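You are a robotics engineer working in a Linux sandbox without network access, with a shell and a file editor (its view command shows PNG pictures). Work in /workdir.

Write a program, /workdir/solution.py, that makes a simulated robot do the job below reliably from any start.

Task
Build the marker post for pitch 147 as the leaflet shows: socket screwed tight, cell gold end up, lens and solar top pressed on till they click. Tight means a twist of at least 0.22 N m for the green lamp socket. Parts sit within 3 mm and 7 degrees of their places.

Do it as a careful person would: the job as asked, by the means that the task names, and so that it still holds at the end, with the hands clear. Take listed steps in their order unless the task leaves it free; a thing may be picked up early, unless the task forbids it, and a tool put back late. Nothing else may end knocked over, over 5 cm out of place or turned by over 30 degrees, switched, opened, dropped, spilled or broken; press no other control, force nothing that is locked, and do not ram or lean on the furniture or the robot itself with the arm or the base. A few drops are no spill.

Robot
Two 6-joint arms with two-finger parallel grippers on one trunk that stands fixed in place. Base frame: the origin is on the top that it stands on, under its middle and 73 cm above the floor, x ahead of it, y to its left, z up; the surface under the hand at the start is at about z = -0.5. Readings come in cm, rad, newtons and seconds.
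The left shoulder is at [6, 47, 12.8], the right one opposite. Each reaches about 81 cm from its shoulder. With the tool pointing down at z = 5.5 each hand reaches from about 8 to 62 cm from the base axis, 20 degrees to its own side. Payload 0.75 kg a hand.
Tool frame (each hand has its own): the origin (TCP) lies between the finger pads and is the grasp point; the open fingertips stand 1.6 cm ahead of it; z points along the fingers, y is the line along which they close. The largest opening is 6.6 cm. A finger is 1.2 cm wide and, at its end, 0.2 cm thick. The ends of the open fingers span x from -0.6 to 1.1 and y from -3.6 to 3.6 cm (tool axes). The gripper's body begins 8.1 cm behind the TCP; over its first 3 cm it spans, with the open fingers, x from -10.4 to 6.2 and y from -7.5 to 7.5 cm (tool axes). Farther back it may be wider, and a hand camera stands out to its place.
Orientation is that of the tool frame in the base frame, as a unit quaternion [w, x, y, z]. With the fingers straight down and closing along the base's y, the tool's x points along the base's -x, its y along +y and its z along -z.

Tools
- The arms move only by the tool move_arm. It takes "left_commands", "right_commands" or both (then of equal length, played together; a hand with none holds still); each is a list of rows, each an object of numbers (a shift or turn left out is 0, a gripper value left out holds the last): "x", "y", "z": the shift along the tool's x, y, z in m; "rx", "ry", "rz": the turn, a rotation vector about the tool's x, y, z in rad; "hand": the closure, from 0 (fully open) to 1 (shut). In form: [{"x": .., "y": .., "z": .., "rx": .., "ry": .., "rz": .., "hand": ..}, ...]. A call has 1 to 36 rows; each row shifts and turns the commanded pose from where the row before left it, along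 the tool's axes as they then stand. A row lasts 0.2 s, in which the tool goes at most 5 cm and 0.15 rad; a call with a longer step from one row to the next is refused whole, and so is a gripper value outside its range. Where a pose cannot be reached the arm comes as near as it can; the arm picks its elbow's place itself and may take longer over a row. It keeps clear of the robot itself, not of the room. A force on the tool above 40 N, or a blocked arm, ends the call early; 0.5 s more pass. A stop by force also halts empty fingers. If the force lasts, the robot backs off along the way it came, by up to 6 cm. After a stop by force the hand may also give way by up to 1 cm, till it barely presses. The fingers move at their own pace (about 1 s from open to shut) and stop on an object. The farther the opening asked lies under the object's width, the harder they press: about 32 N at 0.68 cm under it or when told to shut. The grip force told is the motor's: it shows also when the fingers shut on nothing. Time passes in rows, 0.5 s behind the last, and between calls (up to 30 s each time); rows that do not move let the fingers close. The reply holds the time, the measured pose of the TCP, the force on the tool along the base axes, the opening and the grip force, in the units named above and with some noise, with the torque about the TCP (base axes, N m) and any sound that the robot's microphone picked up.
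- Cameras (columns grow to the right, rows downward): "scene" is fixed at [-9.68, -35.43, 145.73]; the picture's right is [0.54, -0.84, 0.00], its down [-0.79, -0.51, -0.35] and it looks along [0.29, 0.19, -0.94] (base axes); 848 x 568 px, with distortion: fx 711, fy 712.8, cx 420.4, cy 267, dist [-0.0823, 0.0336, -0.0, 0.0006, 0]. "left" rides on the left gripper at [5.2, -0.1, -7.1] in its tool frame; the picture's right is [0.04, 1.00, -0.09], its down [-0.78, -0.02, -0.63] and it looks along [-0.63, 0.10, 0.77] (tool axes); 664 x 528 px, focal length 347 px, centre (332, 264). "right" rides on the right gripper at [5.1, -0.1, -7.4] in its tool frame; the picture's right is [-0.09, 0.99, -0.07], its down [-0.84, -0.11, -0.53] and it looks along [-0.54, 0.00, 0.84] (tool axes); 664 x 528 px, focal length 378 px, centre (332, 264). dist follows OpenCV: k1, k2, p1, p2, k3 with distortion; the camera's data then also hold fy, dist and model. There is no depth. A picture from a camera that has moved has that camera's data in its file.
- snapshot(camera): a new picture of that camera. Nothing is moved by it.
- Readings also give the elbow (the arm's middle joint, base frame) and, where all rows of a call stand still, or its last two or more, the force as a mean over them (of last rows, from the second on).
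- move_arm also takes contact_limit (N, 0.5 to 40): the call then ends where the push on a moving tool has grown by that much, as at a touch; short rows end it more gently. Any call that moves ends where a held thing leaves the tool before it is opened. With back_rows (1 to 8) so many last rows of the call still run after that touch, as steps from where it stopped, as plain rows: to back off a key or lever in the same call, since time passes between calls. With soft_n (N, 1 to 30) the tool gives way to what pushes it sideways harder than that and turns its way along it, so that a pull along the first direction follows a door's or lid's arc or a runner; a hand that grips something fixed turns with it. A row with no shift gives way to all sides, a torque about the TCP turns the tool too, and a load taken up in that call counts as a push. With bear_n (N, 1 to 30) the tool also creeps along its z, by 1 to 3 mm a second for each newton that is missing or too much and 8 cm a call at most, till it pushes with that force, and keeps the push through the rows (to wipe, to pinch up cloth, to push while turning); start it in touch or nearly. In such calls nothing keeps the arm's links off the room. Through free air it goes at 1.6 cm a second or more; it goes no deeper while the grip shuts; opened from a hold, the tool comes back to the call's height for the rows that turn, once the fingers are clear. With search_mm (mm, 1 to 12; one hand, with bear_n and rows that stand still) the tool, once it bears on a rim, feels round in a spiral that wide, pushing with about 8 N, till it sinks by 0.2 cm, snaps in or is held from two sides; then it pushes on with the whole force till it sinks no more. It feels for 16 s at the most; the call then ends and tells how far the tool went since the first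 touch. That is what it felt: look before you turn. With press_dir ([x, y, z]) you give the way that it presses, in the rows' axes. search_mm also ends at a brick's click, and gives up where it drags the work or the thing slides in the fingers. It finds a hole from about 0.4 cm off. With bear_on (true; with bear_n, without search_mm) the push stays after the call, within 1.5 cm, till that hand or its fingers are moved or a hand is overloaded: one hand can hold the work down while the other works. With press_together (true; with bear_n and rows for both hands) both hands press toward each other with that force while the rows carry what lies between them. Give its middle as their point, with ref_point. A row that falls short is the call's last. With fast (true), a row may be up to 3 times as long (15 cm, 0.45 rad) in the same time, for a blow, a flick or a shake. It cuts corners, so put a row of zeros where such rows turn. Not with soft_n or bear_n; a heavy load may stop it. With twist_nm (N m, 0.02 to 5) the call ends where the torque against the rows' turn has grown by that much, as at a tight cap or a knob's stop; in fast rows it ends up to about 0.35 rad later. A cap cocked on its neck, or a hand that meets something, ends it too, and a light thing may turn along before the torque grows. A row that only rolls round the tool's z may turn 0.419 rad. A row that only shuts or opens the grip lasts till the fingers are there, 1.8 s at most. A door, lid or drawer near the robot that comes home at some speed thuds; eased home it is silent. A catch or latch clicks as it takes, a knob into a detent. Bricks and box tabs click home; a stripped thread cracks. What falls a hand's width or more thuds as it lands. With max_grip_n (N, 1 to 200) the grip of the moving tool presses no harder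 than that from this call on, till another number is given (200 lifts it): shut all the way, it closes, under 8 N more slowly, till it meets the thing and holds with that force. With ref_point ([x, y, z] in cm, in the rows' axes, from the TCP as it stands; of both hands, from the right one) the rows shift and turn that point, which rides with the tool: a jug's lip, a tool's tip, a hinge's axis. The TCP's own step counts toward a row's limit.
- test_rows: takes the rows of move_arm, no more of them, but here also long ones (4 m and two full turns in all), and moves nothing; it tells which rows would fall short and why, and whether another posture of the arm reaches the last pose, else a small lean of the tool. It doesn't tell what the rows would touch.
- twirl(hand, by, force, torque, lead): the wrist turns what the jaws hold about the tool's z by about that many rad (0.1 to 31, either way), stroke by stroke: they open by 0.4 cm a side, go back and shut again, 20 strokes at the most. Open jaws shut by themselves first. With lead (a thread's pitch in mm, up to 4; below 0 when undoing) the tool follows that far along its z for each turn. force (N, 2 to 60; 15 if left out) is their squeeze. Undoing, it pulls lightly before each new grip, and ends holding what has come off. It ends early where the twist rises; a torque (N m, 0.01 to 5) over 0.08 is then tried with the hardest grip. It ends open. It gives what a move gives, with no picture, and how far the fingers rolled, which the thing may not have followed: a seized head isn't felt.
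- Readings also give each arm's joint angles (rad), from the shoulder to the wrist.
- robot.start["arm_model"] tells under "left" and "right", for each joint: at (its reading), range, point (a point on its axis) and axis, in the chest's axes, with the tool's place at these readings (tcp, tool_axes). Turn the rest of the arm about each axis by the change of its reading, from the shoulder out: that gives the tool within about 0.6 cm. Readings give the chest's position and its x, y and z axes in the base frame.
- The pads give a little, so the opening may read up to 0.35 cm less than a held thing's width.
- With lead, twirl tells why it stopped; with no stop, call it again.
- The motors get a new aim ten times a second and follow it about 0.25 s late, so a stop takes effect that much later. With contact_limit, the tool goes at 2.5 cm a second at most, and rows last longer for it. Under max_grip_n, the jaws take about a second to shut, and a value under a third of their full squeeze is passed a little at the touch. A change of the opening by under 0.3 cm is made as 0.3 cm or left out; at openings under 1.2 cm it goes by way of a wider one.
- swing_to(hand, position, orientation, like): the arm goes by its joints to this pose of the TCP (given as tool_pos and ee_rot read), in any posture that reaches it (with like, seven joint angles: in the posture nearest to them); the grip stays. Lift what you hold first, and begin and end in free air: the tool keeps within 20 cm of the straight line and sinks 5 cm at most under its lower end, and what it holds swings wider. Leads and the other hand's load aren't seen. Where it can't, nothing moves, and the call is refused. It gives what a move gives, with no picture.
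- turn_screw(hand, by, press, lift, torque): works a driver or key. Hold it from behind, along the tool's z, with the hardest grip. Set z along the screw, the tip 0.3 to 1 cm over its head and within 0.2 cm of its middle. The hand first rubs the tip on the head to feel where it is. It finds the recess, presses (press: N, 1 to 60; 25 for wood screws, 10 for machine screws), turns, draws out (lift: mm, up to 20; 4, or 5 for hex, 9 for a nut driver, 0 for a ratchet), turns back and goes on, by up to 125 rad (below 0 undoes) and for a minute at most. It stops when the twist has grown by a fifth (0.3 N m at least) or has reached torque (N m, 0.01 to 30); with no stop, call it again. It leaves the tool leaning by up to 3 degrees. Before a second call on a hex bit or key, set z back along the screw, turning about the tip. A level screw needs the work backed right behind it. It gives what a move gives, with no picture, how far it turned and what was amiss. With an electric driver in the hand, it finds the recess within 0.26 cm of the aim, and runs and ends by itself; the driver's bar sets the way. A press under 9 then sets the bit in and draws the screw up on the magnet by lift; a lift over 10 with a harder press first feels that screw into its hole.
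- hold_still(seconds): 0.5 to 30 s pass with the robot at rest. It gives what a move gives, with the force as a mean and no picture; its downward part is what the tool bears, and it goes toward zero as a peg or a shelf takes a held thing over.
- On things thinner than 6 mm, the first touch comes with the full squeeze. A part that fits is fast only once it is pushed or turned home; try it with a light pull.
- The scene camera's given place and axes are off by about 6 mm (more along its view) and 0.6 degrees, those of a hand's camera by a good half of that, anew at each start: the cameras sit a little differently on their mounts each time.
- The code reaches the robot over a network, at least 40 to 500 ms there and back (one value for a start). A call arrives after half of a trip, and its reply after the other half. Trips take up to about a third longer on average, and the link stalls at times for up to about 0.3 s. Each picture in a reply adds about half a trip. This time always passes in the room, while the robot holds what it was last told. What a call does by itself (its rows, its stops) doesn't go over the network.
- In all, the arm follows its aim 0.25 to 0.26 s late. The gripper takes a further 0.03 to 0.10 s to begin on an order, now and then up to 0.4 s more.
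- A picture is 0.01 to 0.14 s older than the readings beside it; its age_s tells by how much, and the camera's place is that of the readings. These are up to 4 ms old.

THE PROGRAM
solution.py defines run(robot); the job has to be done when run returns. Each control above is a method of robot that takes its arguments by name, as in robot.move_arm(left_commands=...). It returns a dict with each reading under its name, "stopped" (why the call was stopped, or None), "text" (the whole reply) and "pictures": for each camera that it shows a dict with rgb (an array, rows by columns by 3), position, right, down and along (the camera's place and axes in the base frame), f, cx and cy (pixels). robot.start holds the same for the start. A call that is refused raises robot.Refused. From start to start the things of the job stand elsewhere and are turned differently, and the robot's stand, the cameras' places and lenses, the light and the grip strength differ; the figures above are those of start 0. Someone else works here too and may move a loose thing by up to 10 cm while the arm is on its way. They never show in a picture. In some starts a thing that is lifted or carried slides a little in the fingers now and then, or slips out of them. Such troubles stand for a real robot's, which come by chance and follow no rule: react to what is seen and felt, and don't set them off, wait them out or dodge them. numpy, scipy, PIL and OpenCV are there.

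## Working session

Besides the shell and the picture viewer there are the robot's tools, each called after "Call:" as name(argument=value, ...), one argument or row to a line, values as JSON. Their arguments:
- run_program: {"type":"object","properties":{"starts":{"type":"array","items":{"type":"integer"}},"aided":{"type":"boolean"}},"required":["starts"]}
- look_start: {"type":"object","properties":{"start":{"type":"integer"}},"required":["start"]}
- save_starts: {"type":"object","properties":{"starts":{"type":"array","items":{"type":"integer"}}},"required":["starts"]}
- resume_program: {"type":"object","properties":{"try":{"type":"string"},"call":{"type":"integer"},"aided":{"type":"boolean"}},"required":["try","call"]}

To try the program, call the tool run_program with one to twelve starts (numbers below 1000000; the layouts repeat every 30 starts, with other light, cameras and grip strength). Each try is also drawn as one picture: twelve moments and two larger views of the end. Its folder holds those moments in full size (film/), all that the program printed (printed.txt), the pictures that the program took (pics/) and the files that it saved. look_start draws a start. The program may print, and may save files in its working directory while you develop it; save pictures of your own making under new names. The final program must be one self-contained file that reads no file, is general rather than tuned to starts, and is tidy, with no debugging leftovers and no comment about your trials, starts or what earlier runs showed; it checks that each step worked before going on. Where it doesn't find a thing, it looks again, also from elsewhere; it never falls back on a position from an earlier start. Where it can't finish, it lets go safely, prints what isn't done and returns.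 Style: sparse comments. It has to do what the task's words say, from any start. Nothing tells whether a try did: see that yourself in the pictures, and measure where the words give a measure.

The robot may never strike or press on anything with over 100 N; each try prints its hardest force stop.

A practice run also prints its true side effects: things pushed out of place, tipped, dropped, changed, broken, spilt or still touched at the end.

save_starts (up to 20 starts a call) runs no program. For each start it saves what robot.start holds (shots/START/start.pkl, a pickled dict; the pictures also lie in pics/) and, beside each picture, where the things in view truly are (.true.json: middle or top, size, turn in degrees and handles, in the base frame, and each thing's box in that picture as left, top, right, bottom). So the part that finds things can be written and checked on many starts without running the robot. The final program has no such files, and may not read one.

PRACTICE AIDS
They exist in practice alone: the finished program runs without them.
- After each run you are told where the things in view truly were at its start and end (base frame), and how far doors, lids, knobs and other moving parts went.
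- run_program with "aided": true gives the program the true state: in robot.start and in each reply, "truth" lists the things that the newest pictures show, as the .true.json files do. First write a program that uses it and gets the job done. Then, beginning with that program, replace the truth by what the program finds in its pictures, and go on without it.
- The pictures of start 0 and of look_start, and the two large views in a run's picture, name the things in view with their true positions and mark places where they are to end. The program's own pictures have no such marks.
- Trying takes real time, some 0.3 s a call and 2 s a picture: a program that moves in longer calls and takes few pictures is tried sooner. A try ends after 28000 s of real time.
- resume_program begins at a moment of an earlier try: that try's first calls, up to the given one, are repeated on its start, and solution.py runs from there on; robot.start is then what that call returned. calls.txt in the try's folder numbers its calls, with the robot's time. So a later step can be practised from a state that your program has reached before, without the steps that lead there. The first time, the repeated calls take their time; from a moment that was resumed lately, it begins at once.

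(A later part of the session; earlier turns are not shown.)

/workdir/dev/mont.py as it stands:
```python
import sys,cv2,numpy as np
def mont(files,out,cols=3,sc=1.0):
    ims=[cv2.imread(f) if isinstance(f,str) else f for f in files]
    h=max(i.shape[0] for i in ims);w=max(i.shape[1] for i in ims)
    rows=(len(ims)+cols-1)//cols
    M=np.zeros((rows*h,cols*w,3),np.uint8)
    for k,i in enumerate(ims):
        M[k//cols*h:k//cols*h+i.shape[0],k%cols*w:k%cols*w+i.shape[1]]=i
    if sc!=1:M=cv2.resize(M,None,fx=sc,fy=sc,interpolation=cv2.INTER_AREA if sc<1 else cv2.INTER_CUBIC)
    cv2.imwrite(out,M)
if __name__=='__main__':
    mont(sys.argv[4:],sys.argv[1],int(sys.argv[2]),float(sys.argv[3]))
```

```bash
cd /workdir; ls; ls dev runs; cat dev/kin0.py; cat dev/e4.py
```

```text
dev
pics
runs
shots
solution.py
start0
dev:
ba.pkl
ba.py
campose.py
cp_004_start0.pkl
cp_005_start0.pkl
cp_005_start2.pkl
cp_005_start5.pkl
e1.py
e2.py
e3.py
e4.py
errm.py
kin0.py
mont.py
util.py
vis0.py

runs:
003_start0
004_start0
005_start0
005_start2
005_start5
006_start0
import numpy as np, cv2, pickle, time
from scipy.spatial.transform import Rotation as Ro
np.set_printoptions(precision=3,suppress=True,linewidth=200)
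def rz(a): c,s=np.cos(a),np.sin(a); return np.array([[c,-s,0],[s,c,0],[0,0,1.]])
def ry(a): c,s=np.cos(a),np.sin(a); return np.array([[c,0,s],[0,1,0],[-s,0,c]])
SH={'left':np.array([6,47,12.81]),'right':np.array([6,-47,12.81])}
SG={'left':np.array([-1,1,1,-1,1,-1]),'right':np.ones(6)}
LO=np.array([-3.054,-1.815,0.035,-3.054,-1.83,-3.054]);HI=np.array([3.054,1.22,3.106,3.054,2.199,3.054])
def fk(h,a):
    R=rz(a[0])@ry(a[1]);e=SH[h]+R@[5.955,0,30];R=R@ry(a[2]);w=e+30*R[:,2]
    R=R@rz(a[3])@ry(a[4])@rz(a[5]);return w+19.97*R[:,2],R
def ik(h,p,R):
    w=p-19.97*R[:,2]-SH[h];a1=np.arctan2(w[1],w[0]);r=np.hypot(w[0],w[1]);d=np.linalg.norm(w);U=np.hypot(5.955,30);o=np.arctan2(5.955,30)
    c=(d*d-U*U-900)/(60*U)
    if abs(c)>1:return None
    e=np.arccos(c);s=np.arctan2(r,w[2])-np.arctan2(30*np.sin(e),U+30*c)
    a2=s-o;a3=e+o;M=(rz(a1)@ry(a2+a3)).T@R
    a=np.array([a1,a2,a3,np.arctan2(M[1,2],M[0,2]),np.arccos(M[2,2]),np.arctan2(M[2,1],-M[2,0])])
    return a if (a>LO).all() and (a<HI).all() else None
def joints(r,h): return np.delete(r[h+'_joint angles'],2)*SG[h]
def pose(r,h): return np.array(r[h+'_tool_pos']),Ro.from_quat(r[h+'_ee_rot'],scalar_first=True).as_matrix()
def tool(az,tilt,top=False):
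    R=rz(np.radians(az))@ry(np.pi-np.radians(tilt))
    return R@rz(np.pi) if top else R
class Rig:
    def __init__(s,robot):
        s.robot=robot;s.r=robot.start;s.log=[('start',{},s.r)];s.cmd={h:pose(s.r,h) for h in SH}
    def call(s,name,**k):
        t=time.time();r=getattr(s.robot,name)(**k);r['wall']=time.time()-t;r['cmd']=dict(s.cmd);s.log.append((name,k,r))
        if 'left_tool_pos' in r:s.r=r
        return r
    def save(s): pickle.dump([(n,k,{a:b for a,b in r.items()}) for n,k,r in s.log],open('log.pkl','wb'))
    def path(s,h,poses,**k):
        hand=k.pop('hand',None)
        for i in range(0,len(poses),36):
            rows=[]
            for p,R in poses[i:i+36]:
                p0,R0=s.cmd[h];d=R0.T@(p-p0)/100;v=Ro.from_matrix(R0.T@R).as_rotvec()
                rows.append(dict(zip(('x','y','z','rx','ry','rz'),map(float,[*d,*v]))));s.cmd[h]=(p,R)
                if hand is not None:rows[-1]['hand']=hand
            r=s.call('move_arm',**{h+'_commands':rows},**k)
            if r['stopped']:print('STOP',r['stopped']);break
        return r
    def line(s,h,p,R=None,step=3,**k):
        p=np.array(p,float);p0,R0=s.cmd[h];R=R0 if R is None else R;v=Ro.from_matrix(R0.T@R).as_rotvec()
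        n=int(max(np.linalg.norm(p-p0)/step,np.linalg.norm(v)/.14))+1
        return s.path(h,[(p0+(p-p0)*i/n,R0@Ro.from_rotvec(v*i/n).as_matrix()) for i in range(1,n+1)],**k)
    def jmove(s,h,p,R,**k):
        a=ik(h,*s.cmd[h]);b=ik(h,np.array(p,float),R)
        if b is None:print('no ik',p);return None
        for n in range(1,200):
            P=[fk(h,a+(b-a)*i/n) for i in range(n+1)]
            if all(np.linalg.norm(u[0]-v[0])<4 and Ro.from_matrix(u[1].T@v[1]).magnitude()<.14 for u,v in zip(P,P[1:])):break
        return s.path(h,P[1:],**k)
    def show(s,h,tag=''):
        p,R=pose(s.r,h);a=joints(s.r,h);b=ik(h,*s.cmd[h])
        print(tag,'t',s.r['t'],'p',p,'err',p-s.cmd[h][0],'dq(mrad)',None if b is None else ((a-b)*1000).round(),'F',s.r[h+'_ft_force'],s.r[h+'_ft_torque'],'w',s.r[h+'_grip_width'],s.r[h+'_gripper_force'],'fk',fk(h,a)[0]-p,list(s.r['pictures']),round(s.r.get('wall',0),1))
def run(robot):
    g=Rig(robot);h='right';rng=np.random.default_rng(0)
    def rd():
        a=joints(g.r,h);p,R=pose(g.r,h);return ik(h,p,fk(h,a)[1])
    def go(qs):return g.path(h,[fk(h,q) for q in qs])
    def sh(tag,q):print(tag,((rd()-q)*1000).round(1),(10*(pose(g.r,h)[0]-fk(h,q)[0])).round(1))
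    try:
        g.line(h,g.cmd[h][0]+[-2,-4,5]);g.jmove(h,[33,-10,29],tool(92,42,True));q0=ik(h,*g.cmd[h])
        go([q0-.04,q0-.04,q0-.02,q0,q0,q0]);qa=rd();sh('lag',q0)
        for k in list(range(1,13))+list(range(8,-8,-4))+list(range(-8,-20,-1)):go([q0+k*.001]);sh('stair %d'%k,qa)
        for k in range(4):
            go([q0+rng.normal(0,.01,6),q0-.04,q0-.04,q0-.04,q0-.02,q0,q0,q0]);sh('again',q0)
        for per in(1,2,3):
          for k in range(3):
            go([q0+rng.normal(0,.02,6)]*3)
            n=30//per;go([q0+(-1)**i*a for i,a in enumerate(np.linspace(.02,.002,n)) for _ in range(per)]+[q0]);sh('dither%d'%per,q0)
        for a in(6,9,12,15,18,22,26,30):
            for sg in(1,1,-1,-1):
                qa=rd();go([qa,qa+sg*a*.001,qa]);sh('pulse %d'%(sg*a),qa)
    finally:g.save()
```

```bash
cd /workdir; cat dev/vis0.py; cat dev/util.py; cat dev/errm.py
```

```text
from dev.util import *
from collections import namedtuple
from functools import lru_cache
inv=np.linalg.inv;norm=np.linalg.norm
Solid=namedtuple('Solid','square r z0 z1 hole bevel')
def unit(v):return v/np.maximum(norm(v,axis=-1,keepdims=True),1e-9)
def app(T,P):return P@T[:3,:3].T+T[:3,3]
def twist(v):return M4(Ro.from_rotvec(v[3:]).as_matrix(),v[:3])
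def untwist(T):return np.r_[T[:3,3],Ro.from_matrix(T[:3,:3]).as_rotvec()]
DIM=dict(slab=8,slabh=3.2,slabb=.25,bar=.9,barz=21.1,stud=.5,studz=22.8,hole=.96,bev=.1,plinth=2.8,plinthh=1.8,band=2.55,bandh=1.2,block=2.4,blockh=3.2,cover=2.8,coverh=1.,
 sock=2.35,sockz=2.2,neck=2.1,sockh=3.,bore=.98,borez=1.8,cell=.9,cellh=4.85,gold=4.2,nub=.3,ring=1.5,ringh=1.6,ringi=.97,lens=2.4,lensi=2.15,lensh=5.1,sol=2.8,solh=1.75,sol0=.5,s1=2.3,s2=1.6,s3=.8)
def models(d):
    class D:pass
    D=type('D',(),d)
    sq=lambda r,h:(Solid(1,r,0,h,D.hole,D.bev),)
    b=sq(D.block,D.blockh)
    return {'plinth':sq(D.plinth,D.plinthh),'band':sq(D.band,D.bandh),'green':b,'blue':b,'red':b,'tent':b,'cover':sq(D.cover,D.coverh),
     'foot':(Solid(1,D.slab,0,D.slabh,0,D.slabb),Solid(1,D.bar,D.slabh,D.barz,0,.05),Solid(0,D.stud,D.barz,D.studz,0,.08)),
     'socket':(Solid(0,D.sock,0,D.sockz,D.bore,.06),Solid(0,D.neck,D.sockz,D.sockh,D.bore,.12)),
     'cell':(Solid(0,D.cell,0,D.gold,0,.02),Solid(0,D.cell,D.gold,D.cellh,0,.05),Solid(0,D.nub,D.cellh,5.,0,0)),
     'ring':(Solid(0,D.ring,0,D.ringh,D.ringi,0),),'lens':(Solid(0,D.lens,0,D.lensh,D.lensi,0),),
     'top':(Solid(0,D.sol,D.sol0,D.solh,0,.15),)+tuple(Solid(0,r,1.8,1.8,0,0) for r in(D.s1,D.s2,D.s3))}
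NAME={'black post plinth':'plinth','yellow reflector band':'band','green number block':'green','blue number block':'blue','red number block':'red','white tent block':'tent','grey cover plate':'cover','purple lamp cell':'cell','white light ring':'ring','green lamp socket':'socket','clear lamp lens':'lens','black solar top':'top','marker post foot':'foot'}
UP=np.array([0,0,1.])
@lru_cache(None)
def loop(square,n):
    if square:
        N=np.repeat([[1,0,0],[0,1,0],[-1,0,0],[0,-1,0.]],n,0);D=np.cross(UP,N)
        return N+D*np.tile(np.linspace(-.85,.85,n),4)[:,None],N,D
    a=(np.arange(4*n)+.5)*np.pi/2/n;N=np.c_[np.cos(a),np.sin(a),0*a];return N,N,np.cross(UP,N)
def span(sq,r,P,V):
    if sq:
        V=np.where(abs(V)<1e-9,1e-9,V);a,b=(-r-P[:,:2])/V[:,:2],(r-P[:,:2])/V[:,:2]
        return np.minimum(a,b).max(1),np.maximum(a,b).min(1)
    a=(V[:,:2]**2).sum(1)+1e-12;b=(P[:,:2]*V[:,:2]).sum(1);d=b*b-a*((P[:,:2]**2).sum(1)-r*r)
    s=np.sign(d)*np.sqrt(abs(d));return(-b-s)/a,(-b+s)/a
def hidden(model,P,eye,grow=-.02):
    V=eye-P;out=np.zeros(len(P),bool);vz=np.where(abs(V[:,2])<1e-9,1e-9,V[:,2])
    for s in model:
        if s.z1-s.z0<.05:continue
        g=grow-.45*s.bevel*(grow<0)
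        a,b=(s.z0-g-P[:,2])/vz,(s.z1+g-P[:,2])/vz;t0,t1=span(s.square,s.r+g,P,V)
        t0=np.maximum(np.maximum(t0,np.minimum(a,b)),0);t1=np.minimum(np.minimum(t1,np.maximum(a,b)),1);hit=t1>t0
        if s.hole:
            h0,h1=span(s.square,s.hole-grow,P,V);hit&=(h0>t0)|(h1<t1)
        out|=hit
    return out
def edges(model,eye):
    Ps,Ds,Ws=[],[],[]
    def add(C,D,A,B,b):
        V=eye-C;fa,fb=(V*A).sum(1)>0,(V*B).sum(1)>0;m=unit(np.cross(D,V));dg=unit(A+B)
        m=np.where((fa!=fb)[:,None],m*np.sign((m*dg).sum(1))[:,None],dg)
        Ps.append(C+b*(m-A-B));Ds.append(D);Ws.append(np.where(fa!=fb,1,(.5 if b else 1)*(fa&fb)))
    for s in model:
        Q,N,D=loop(s.square,int(np.clip(4.5*s.r,6,18)))
        add(Q*s.r+UP*s.z1,D,N,UP+0*N,s.bevel)
        if s.z1-s.z0<.2:continue
        add(Q*s.r+UP*s.z0,D,N,-UP+0*N,s.bevel)
        if s.hole:
            Q,N,D=loop(s.square,int(np.clip(4.5*s.hole,7,18)))
            add(Q*s.hole+UP*s.z1,D,-N,UP+0*N,0);add(Q*s.hole+UP*s.z0,D,-N,-UP+0*N,0)
        n=int(np.clip(round(2*(s.z1-s.z0)),2,20)) if s.z1-s.z0>6 else 5;Z=(s.z0+(s.z1-s.z0)*(np.arange(n)+.5)/n)[:,None]*UP
        if s.square:
            Z=np.tile(Z,(4,1));_,A,B=loop(1,n);add(s.r*(A+B)+Z,UP+0*A,A,B,s.bevel)
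        else:
            d=np.hypot(*eye[:2]);a=np.arctan2(eye[1],eye[0]);w=np.arccos(min(1,s.r/d))
            for k in(a-w,a+w):Ps.append(Z+[s.r*np.cos(k),s.r*np.sin(k),0]);Ds.append(UP+0*Z);Ws.append(np.full(n,1.*(d>s.r)))
    P,D,W=map(np.concatenate,(Ps,Ds,Ws))
    return P,D,W*(abs((unit(eye-P)*D).sum(1))<.97)
class Pic:
    def __init__(s,c,r=None,h=None):
        s.rgb=c['rgb'];s.f=c['f'];s.c=np.array([c['cx'],c['cy']])-.5;s.T=camT(c)
        im=cv2.GaussianBlur(s.rgb.astype('f'),(0,0),.7);k=1/(25+cv2.GaussianBlur(im.mean(2),(0,0),5))[...,None]
        s.gx=cv2.Sobel(im,-1,1,0)*k/8;s.gy=cv2.Sobel(im,-1,0,1)*k/8
        s.free=np.ones(im.shape[:2],'uint8')
    def proj(s,X):return X[...,:2]/np.maximum(X[...,2:],.1)*s.f+s.c
    def normals(s,X,D):
        t=unit(D[:,:2]*X[:,2:]-X[:,:2]*D[:,2:]);return np.c_[-t[:,1],t[:,0]]
    def at(s,im,uv):
        uv=np.ascontiguousarray(uv,'f');return cv2.remap(im,uv if uv.ndim==3 else uv[None],None,cv2.INTER_LINEAR)
    def strength(s,uv,n):
        gx,gy=s.at(s.gx,uv),s.at(s.gy,uv);a,b=n[:,0,None,None].astype('f'),n[:,1,None,None].astype('f')
        g=((gx*a+gy*b)**2).sum(2);return np.sqrt(g)*(g/((gx*gx+gy*gy).sum(2)+1e-6))**2*s.at(s.free,uv)
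    def seek(s,uv,n,reach):
        o=np.arange(-np.ceil(reach)-1,np.ceil(reach)+1.5);g=s.strength(uv[:,None]+o[:,None]*n[:,None],n)
        a,b,c=g[:,:-2],g[:,1:-1],g[:,2:];pk=(b>a)&(b>=c)&(b>.012)
        k=(pk*b/(b+.12)*np.exp(-(o[1:-1]/reach)**2)).argmax(1);i=np.arange(len(k));a,b,c=a[i,k],b[i,k],c[i,k]
        return o[k+1]+np.clip(.5*(a-c)/np.minimum(a-2*b+c,-1e-9),-1,1),pk[i,k]*b/(b+.04)
def truthT(t):
    return M4(Ro.from_euler('z',t['yaw'],degrees=True).as_matrix(),[*t['centre'][:2],t['foot_top_z'][0]])
def scaled(m,k):return tuple(Solid(s.square,*(k*np.array(s[1:]))) for s in m)
def scene_edges(objs,Tc,pic,keep=False):
    o=[]
    for j,(n,m,T) in enumerate(objs):
        P,D,W=edges(m,app(inv(T),Tc[:3,3]));P=app(T,P);D=D@T[:3,:3].T
        o.append((P,D,W,np.full(len(P),j),np.arange(len(P))))
    P,D,W,J,I=map(np.concatenate,zip(*o));X=app(inv(Tc),P)
    ok=(W>0)&(X[:,2]>3)&(pic.at(pic.free,pic.proj(X))[0]>0)
    for n,m,T in objs:
        if n!='lens':Ti=inv(T);ok[ok]&=~hidden(m,app(Ti,P[ok]),app(Ti,Tc[:3,3]))
    return P[ok],D[ok],W[ok],J[ok],I[ok]
def jac(pic,X,n):
    a=np.c_[n,-(n*X[:,:2]).sum(1)/X[:,2]]*pic.f/X[:,2:];return np.c_[a,np.cross(X,a)]
def fitcam(pic,objs,Tc,coarse=32):
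    if coarse:
        P,D,W,J,I=scene_edges(objs,Tc,pic)
        if len(P)<30:return Tc,0,None
        best=(-1,);g=np.stack(np.meshgrid(*[np.arange(-coarse,coarse+1,2.)]*2),-1).reshape(-1,2)
        P,D=P[::2],D[::2]
        for ro in np.radians(np.arange(-5,5.1,1.25)):
            C=Tc@twist(np.r_[0,0,0,0,0,ro]);X=app(inv(C),P);n=pic.normals(X,D@C[:3,:3])
            Rs=Ro.from_rotvec(np.c_[g/pic.f,0*g[:,0]]).as_matrix()
            e=pic.strength(pic.proj(np.einsum('ni,kij->nkj',X,Rs)),n);sc=(e/(e+.08)).sum(0)
            if sc.max()>best[0]:best=(sc.max(),C@M4(Rs[sc.argmax()],[0,0,0]))
        Tc=best[1]
    for reach in(9,7,5,4,3,2,2):
        P,D,W,J,I=scene_edges(objs,Tc,pic)
        if len(P)<30:return Tc,0,None
        X=app(inv(Tc),P);n=pic.normals(X,D@Tc[:3,:3]);uv=pic.proj(X);d,w=pic.seek(uv,n,reach);A=jac(pic,X,n);v=np.zeros(6)
        for k in range(5):
            ww=w*W/(1+((d-A@v)/(reach*.3))**2)**2;H=A.T@(A*ww[:,None])+np.diag([10]*3+[1e3]*3);v=np.linalg.solve(H,A.T@(ww*d))
        Tc=Tc@inv(twist(v))
    return Tc,ww.sum()/W.sum(),dict(uv=uv+d[:,None]*n,n=n,w=w*W,J=J,I=I,H=H,res=d-A@v)
def draw(pic,objs,Tc,k=1):
    im=cv2.resize(pic.rgb[...,::-1],None,fx=k,fy=k,interpolation=cv2.INTER_CUBIC);P=scene_edges(objs,Tc,pic)[0]
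    for u in pic.proj(app(inv(Tc),P)):cv2.circle(im,tuple(((u+.5)*k).astype(int)),1,(255,0,255),-1)
    return im
def fingermask(S,h):
    a=np.stack([c['rgb'].max(2) for g,c,r,t in S if g==h and r[h+'_grip_width']>6.5]);m=(np.percentile(a,60,axis=0)>95).astype('uint8')
    return cv2.erode(cv2.morphologyEx(m,cv2.MORPH_CLOSE,np.ones((3,3))),np.ones((9,9)))
import pickle,json,numpy as np,cv2
from scipy.spatial.transform import Rotation as Ro
from dev.mont import mont
np.set_printoptions(precision=3,suppress=True,linewidth=200)
def load(i):
    s=pickle.load(open(f'/workdir/shots/{i}/start.pkl','rb'))
    t=json.load(open(f'/workdir/shots/{i}/pics/000_scene.true.json'))['things']
    return s,t
def proj(c,P):
    P=np.asarray(P,float)-c['position']
    x=P@c['right']/(P@c['along']);y=P@c['down']/(P@c['along'])
    if c.get('dist') is not None:
        k1,k2,p1,p2,k3=c['dist'];r=x*x+y*y;g=1+k1*r+k2*r*r+k3*r**3
        x,y=x*g+2*p1*x*y+p2*(r+2*x*x),y*g+p1*(r+2*y*y)+2*p2*x*y
    return np.stack([x*c['f']+c['cx'],y*c.get('fy',c['f'])+c['cy']],-1)
def shots(run):
    L=pickle.load(open(f'/workdir/runs/{run}/log.pkl','rb'));out=[];last=None
    for n,k,r in L:
        if 'left_tool_pos' in r:last=r
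        for h,p in r['pictures'].items():out.append((h,p,last,r.get('truth')))
    return out
def M4(R,p):
    T=np.eye(4);T[:3,:3]=R;T[:3,3]=p;return T
def toolT(r,h):return M4(Ro.from_quat(r[h+'_ee_rot'],scalar_first=True).as_matrix(),r[h+'_tool_pos'])
def camT(c):return M4(Ro.from_matrix(np.stack([c['right'],c['down'],c['along']],1)).as_matrix(),c['position'])
from dev.ba import *
from dev.kin0 import rz,ry,SH
Dt,dim=pickle.load(open('dev/ba.pkl','rb'))
def grav(h,a):
    R1=rz(a[0])@ry(a[1]);e=R1@[5.955,0,30];R2=R1@ry(a[2]);w=e+30*R2[:,2];R3=R2@rz(a[3]);R=R3@ry(a[4])@rz(a[5])
    ms=[(.8,e*.7),(.75,e+18*R2[:,2]),(.8,w+R@[-1.8,0,9.5])]
    tq=lambda ax,o,m:sum(np.cross(c-o,[0,0,-k*.0981])@ax for k,c in m)
    return np.array([0,tq(R1[:,1],0,ms),tq(R1[:,1],e,ms[1:]),tq(R2[:,2],w,ms[2:]),tq(R3[:,1],w,ms[2:]),tq(R[:,2],w,ms[2:])])
for name,on in(('base shift',[0,1,2]),('+sag',[0,1,2,3]),('+tilt',[0,1,2,3,4]),('+lash',[0,1,2,3,5])):
  print(name)
  for run in list(Dt)[:3]:
    for h in SG:
        W=[v for v in Dt[run][0] if v['h']==h and np.sqrt(np.diag(inv(v['H'])))[:3].max()<.1 and v['q']>.4];Q,X=qs(W,h);G=[grav(h,q) for q in Q]
        m=np.repeat([i in on for i in range(6)],[6,6,3,6,2,6]);L=[np.linalg.cholesky(inv(inv(v['H'])*2+np.diag([.02**2]*3+[.0003**2]*3))).T for v in W]
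        def res(y):
            x=np.zeros(len(m));x[m]=y
            return np.array([untwist(inv(v['T'])@twist(np.r_[x[12:15],x[21:23],0])@FK(h,q+x[:6]+x[15:21]*g+x[23:]*np.tanh(g/.05))@X@twist(x[6:12])) for v,q,g in zip(W,Q,G)])
        f=lambda x:np.r_[np.einsum('nij,nj->ni',L,res(x)).ravel(),x*.5]
        o=least_squares(f,np.zeros(m.sum()),loss='soft_l1');r=res(o.x);x=np.zeros(len(m));x[m]=o.x
        print(run[4:],h[0],len(W),round(o.cost/len(W),1),np.degrees(x[:6]).round(1),x[6:9].round(2),np.degrees(x[9:12]).round(1),'B',x[12:15].round(1),np.degrees(x[15:][m[15:]]).round(2),'rms',r[:,:3].std(0).round(2),np.degrees(r[:,3:].std(0)).round(2))
```

View /workdir/start0/pics/000_scene.png

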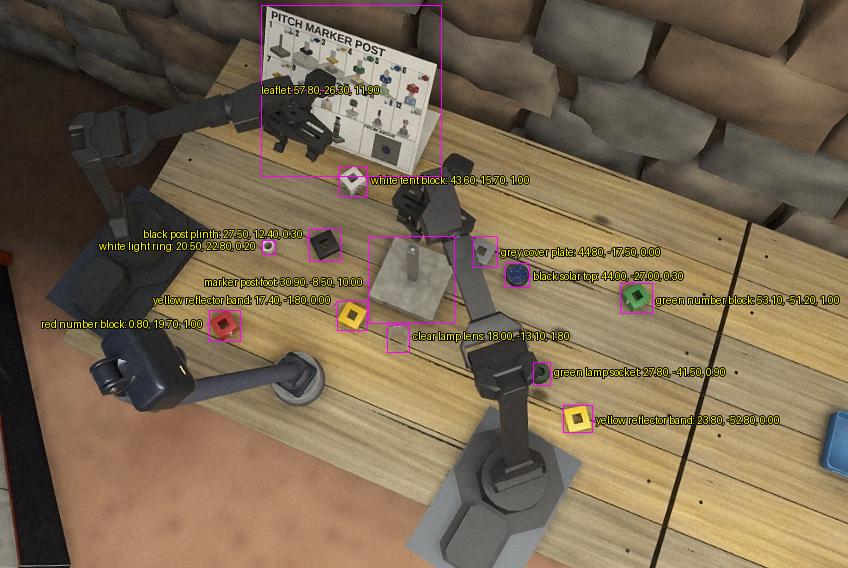

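```bash
cd /workdir; ls runs/004_start0/pics runs/003_start0/pics | head -80; cat dev/ba.py; cat dev/campose.py; cat dev/e3.py
```

```text
runs/003_start0/pics:
000_left.json
000_left.png
000_right.json
000_right.png
000_scene.json
000_scene.png
040_right.json
040_right.png

runs/004_start0/pics:
000_left.json
000_left.png
000_right.json
000_right.png
000_scene.json
000_scene.png
006_right.json
006_right.png
010_right.json
010_right.png
016_right.json
016_right.png
021_right.json
021_right.png
026_right.json
026_right.png
031_right.json
031_right.png
036_right.json
036_right.png
041_right.json
041_right.png
046_right.json
046_right.png
051_right.json
051_right.png
056_right.json
056_right.png
061_right.json
061_right.png
066_right.json
066_right.png
071_right.json
071_right.png
076_right.json
076_right.png
081_right.json
081_right.png
086_right.json
086_right.png
091_right.json
091_right.png
097_right.json
097_right.png
102_right.json
102_right.png
107_right.json
107_right.png
113_left.json
113_left.png
117_left.json
117_left.png
122_left.json
122_left.png
127_left.json
127_left.png
131_left.json
131_left.png
136_left.json
136_left.png
141_left.json
141_left.png
145_left.json
145_left.png
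150_left.json
150_left.png
157_right.json
157_right.png
161_right.json
from dev.vis0 import *
from dev.kin0 import fk,ik,SG,joints
from scipy.optimize import least_squares
import sys
def FK(h,a):p,R=fk(h,a);return M4(R,p)
def qs(V,h):
    X=[inv(FK(h,joints(v['r'],h)))@v['Tr'] for v in V]
    X=M4(Ro.from_matrix([x[:3,:3] for x in X]).mean().as_matrix(),np.mean([x[:3,3] for x in X],0))
    Q=[]
    for v in V:
        T=v['Tr']@inv(X);Q.append(ik(h,T[:3,3],T[:3,:3]))
    return np.array(Q),X
if __name__=='__main__':
  runs=['005_start0','005_start2','005_start5','004_start0'];Dt={}
  for run in runs:
    V,objs,k=pickle.load(open(f'dev/cp_{run}.pkl','rb'));S=shots(run);masks={h:fingermask(S,h) for h in SG}
    V=[v for v in V if v['i']>2 and not(run[:3]=='004' and (v['i']>=40))and not(run=='005_start0' and v['i']>78)]
    for v in V:v['c']=S[v['i']][1];v['m']=masks[v['h']]
    for h in SG:
        W=[v for v in V if v['h']==h];Q,X=qs(W,h)
        f=lambda x:np.r_[np.concatenate([untwist(inv(v['T'])@FK(h,q+x[:6])@X@twist(x[6:]))*[1,1,1,30,30,30] for v,q in zip(W,Q)]),x*.1]
        x=Dt['005_start0'][3][h] if run[:3]=='004' else least_squares(f,np.zeros(12),loss='cauchy',f_scale=.2).x
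        Dt.setdefault(run,[V,objs,k,{}])[3][h]=x
        for v,q in zip(W,Q):v['T']=FK(h,q+x[:6])@X@twist(x[6:])
  dim=dict(DIM,bar=.82,hole=.9,barz=21.2);keys=list(dim);nd=len(keys)
  for it,reach in enumerate((4,4,3,3,2.5,2,2,2)):
    n=nd+len(runs)*43;H=np.zeros((n,n));b=np.zeros(n);M=models(dim);Mp=[models({**dim,k:dim[k]+1e-4}) for k in keys];tot=[]
    for ri,run in enumerate(runs):
        V,objs,k=Dt[run][:3];objs[:]=[(nm,scaled(M[nm],k),T) for nm,m,T in objs];o0=nd+ri*43
        if it==0:Dt[run].append([o[2].copy() for o in objs])
        for j,o in enumerate(objs):
            e=untwist(inv(o[2])@Dt[run][4][j])[[0,1,5]];s=slice(o0+3*j,o0+3*j+3);w=np.array([1/.01**2]*2+[1/.005**2]);H[s,s]+=np.diag(w);b[s]+=w*e
        for v in V:
            pic=Pic(v['c']);pic.free=v['m']
            if it in(0,2,4):v['T']=fitcam(pic,objs,v['T'],0)[0]
            Tc=v['T'];P,D,W,J,I=scene_edges(objs,Tc,pic)
            if run[:3]=='004' and v['i']<=23:W=W*(J!=9)
            X=app(inv(Tc),P);nn=pic.normals(X,D@Tc[:3,:3]);d,w=pic.seek(pic.proj(X),nn,reach);A=jac(pic,X,nn);w=w*W/(1+(d/(reach*.45))**2)**2
            B=np.zeros((len(P),n));Aw=A[:,:3]@Tc[:3,:3].T
            for j in np.unique(J):
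                nm,m,T=objs[j];s=J==j;eye=app(inv(T),Tc[:3,3]);P0=edges(m,eye)[0];Ao=Aw[s]@T[:3,:3];p=P0[I[s]]
                B[s,o0+3*j:o0+3*j+3]=np.c_[Ao[:,:2],np.cross(p,Ao)[:,2]];B[s,o0+42]=(Ao*p).sum(1)/k
                for ki in range(nd):
                    if Mp[ki][nm]!=M[nm]:
                        P1=edges(scaled(Mp[ki][nm],k),eye)[0]
                        if len(P1)==len(P0):B[s,ki]=(((P1-P0)[I[s]]/1e-4).clip(-2,2)*Ao).sum(1)
            Ha=A.T@(A*w[:,None])+np.diag([1]*3+[1e2]*3);Hab=A.T@(B*w[:,None]);ba=A.T@(w*d);Hi=inv(Ha)
            H+=B.T@(B*w[:,None])-Hab.T@Hi@Hab;b+=B.T@(w*d)-Hab.T@Hi@ba;v['sch']=(Hi,Hab,ba);v['H']=Ha;v['q']=w.sum()/W.sum();tot.append((v['q'],np.sqrt((w*d*d).sum()/w.sum())))
    H+=np.eye(n)*20;H[0,0]+=1e9;x=np.linalg.solve(H,b);sd=np.sqrt(np.diag(inv(H)))
    for ki,k in enumerate(keys):dim[k]+=x[ki]
    for ri,run in enumerate(runs):
        V,objs=Dt[run][:2];o0=nd+ri*43;Dt[run][2]+=x[o0+42]
        for j,o in enumerate(objs):a=x[o0+3*j:];o[2][:]=o[2]@twist(np.r_[a[:2],0,0,0,a[2]])
        for v in V:Hi,Hab,ba=v.pop('sch');v['T']=v['T']@inv(twist(Hi@(ba-Hab@x)))
    print(it,np.mean(tot,0),[round(Dt[r][2],4) for r in runs],flush=True)
  print({k:round(float(v),3) for k,v in dim.items()})
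  for run in runs:
    for v in Dt[run][0]:del v['c'],v['m']
  pickle.dump((Dt,dim),open('dev/ba.pkl','wb'))
from dev.vis0 import *
import sys
for run in sys.argv[1:]:
    S=shots(run);t0=S[0][3];foot=[t for t in t0 if 'foot' in t['name']][0];k=foot['size'][2]/22.8;M=models(DIM)
    masks={h:fingermask(S,h) for h in('left','right')};out=[];ims=[]
    for i,(h,c,r,t) in enumerate(S):
        if h=='scene' or r[h+'_grip_width']<6.5:continue
        objs=[(NAME[x['name']],scaled(M[NAME[x['name']]],k),truthT(x)) for x in t0 if x['name'] in NAME]
        if run[:3]=='004' and i>23:objs[9][2][:2,3]=12.3,20.9
        pic=Pic(c);pic.free=masks[h];Tc,q,obs=fitcam(pic,objs,pic.T)
        Tt=toolT(r,h);e=untwist(inv(Tt)@Tc@inv(pic.T)@Tt)
        if obs:
            sd=np.sqrt(np.diag(inv(obs['H'])))
            if run=='005_start0':print(i,h,round(q,2),len(obs['w']),(Tt[:3,:3]@e[:3]).round(2),np.degrees(e[3:]).round(2),sd[:3].max().round(2),np.delete(r[h+'_joint angles'],2).round(1))
            out.append(dict(i=i,h=h,T=Tc,Tr=pic.T,q=q,obs=obs,r={a:b for a,b in r.items() if a!='pictures'},f=pic.f))
        ims.append(draw(pic,objs,Tc))
    pickle.dump((out,objs,k),open(f'dev/cp_{run}.pkl','wb'))
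    mont(ims[3::8][:9],'/tmp/m.png',3)
def run(robot):
    g=Rig(robot);rng=np.random.default_rng(int(robot.start['left_tool_pos'][0]*100))
    TT=robot.start['truth'];T={t['name']:t for t in TT}
    post=np.array(T['marker post foot']['centre']);L=T['leaflet'];a=np.radians(L['yaw']);ln=np.array([-np.sin(a),np.cos(a),0]);lu=np.array([np.cos(a),np.sin(a),0])
    def free(h,a):
        p,R=fk(h,a);e=SH[h]+rz(a[0])@ry(a[1])@[5.955,0,30];w=p-20*R[:,2]
        P=np.vstack([p+np.array([[0,3,1],[0,-3,1],[0,0,0],[0,4,-4],[0,-4,-4],[0,7,-9],[0,-7,-9],[5,0,-8],[-9,0,-10],[0,0,-10],[0,0,-15]])@R.T,np.linspace(e,w,7)])
        if P[:,2].min()<8:return False
        if ((np.hypot(*(P-post)[:,:2].T)<7)&(P[:,2]<2*post[2]+5)).any():return False
        d=(P-L['centre'])@ln
        if (d>7).any() or ((d>-6+(P[:,2]-L['centre'][2])*.6)&(abs((P-L['centre'])@lu)<28)&(P[:,2]<34)).any():return False
        if (np.hypot(P[:,0]+.3*(P[:,2]-8),P[:,1])<11).any():return False
        if (np.hypot(*(P[:11]-SH[h])[:,:2].T)<16).any():return False
        return a[4]>.3
    try:
        for h in SH:
            v=g.cmd[h][0]-SH[h];v[2]=0;v/=np.linalg.norm(v);g.line(h,g.cmd[h][0]-5*v+[0,0,6])
        park={'left':([26,47,30],tool(0,0)),'right':([30,-50,30],tool(0,0))}
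        for h in SH:g.jmove(h,*park[h])
        g.call('snapshot',camera='scene')
        for h in SH:
            sg=1 if h=='left' else -1;n=0
            for it in range(20000):
                if n>=32:break
                top=n>=12;c=np.array([rng.uniform(18,45),sg*rng.uniform(-10,32),0]);v=c-SH[h]
                az=np.degrees(np.arctan2(v[1],v[0]))+rng.uniform(-80,80)
                R=tool(az,rng.uniform(10,65) if top else rng.uniform(-25,25),top)@rz(rng.uniform(-.4,.4))
                p=c-R@(np.array([5.2,0,-7.2])+rng.uniform(18,48)*np.array([-.55,0,.83]))
                b=ik(h,p,R);a=ik(h,*g.cmd[h])
                if b is None or not free(h,b) or not all(free(h,x) for x in np.linspace(a,b,25)[3:]):continue
                if n==31 and not all(free(h,x) for x in np.linspace(b,ik(h,*park[h]),25)[:-4]):continue
                g.jmove(h,p,R);g.call('hold_still',seconds=.5);g.call('snapshot',camera=h);n+=1
                if np.linalg.norm(pose(g.r,h)[0]-g.cmd[h][0])>1.5:print('resync');g.cmd[h]=pose(g.r,h)
            for w in(.25,.5,.75,1,0):
                g.path(h,[g.cmd[h]]*6,hand=w);g.call('snapshot',camera=h)
            g.jmove(h,*park[h])
        if abs(post[1]+8.5)<.2:
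            g.jmove('left',[24,18,38],tool(-70,70,True));h='right'
            for az,t,ro in((90,0,0),(0,0,0),(90,75,0),(90,75,90),(90,75,-90),(90,75,170)):
                g.jmove(h,[22,-8,26] if t<70 else [22,4,24],tool(az,t)@rz(np.radians(ro)));g.call('hold_still',seconds=.5);g.call('snapshot',camera='left')
    finally:g.save()
```

```bash
cd /workdir; python3 dev/mont.py /tmp/m.png 4 0.6 $(ls runs/004_start0/pics/*_right.png runs/004_start0/pics/*_left.png | sed -n '3,18p'); python3 dev/mont.py /tmp/m2.png 4 0.6 $(ls runs/004_start0/pics/*_right.png runs/004_start0/pics/*_left.png | sed -n '19,42p')
```

```text
(no output)
```

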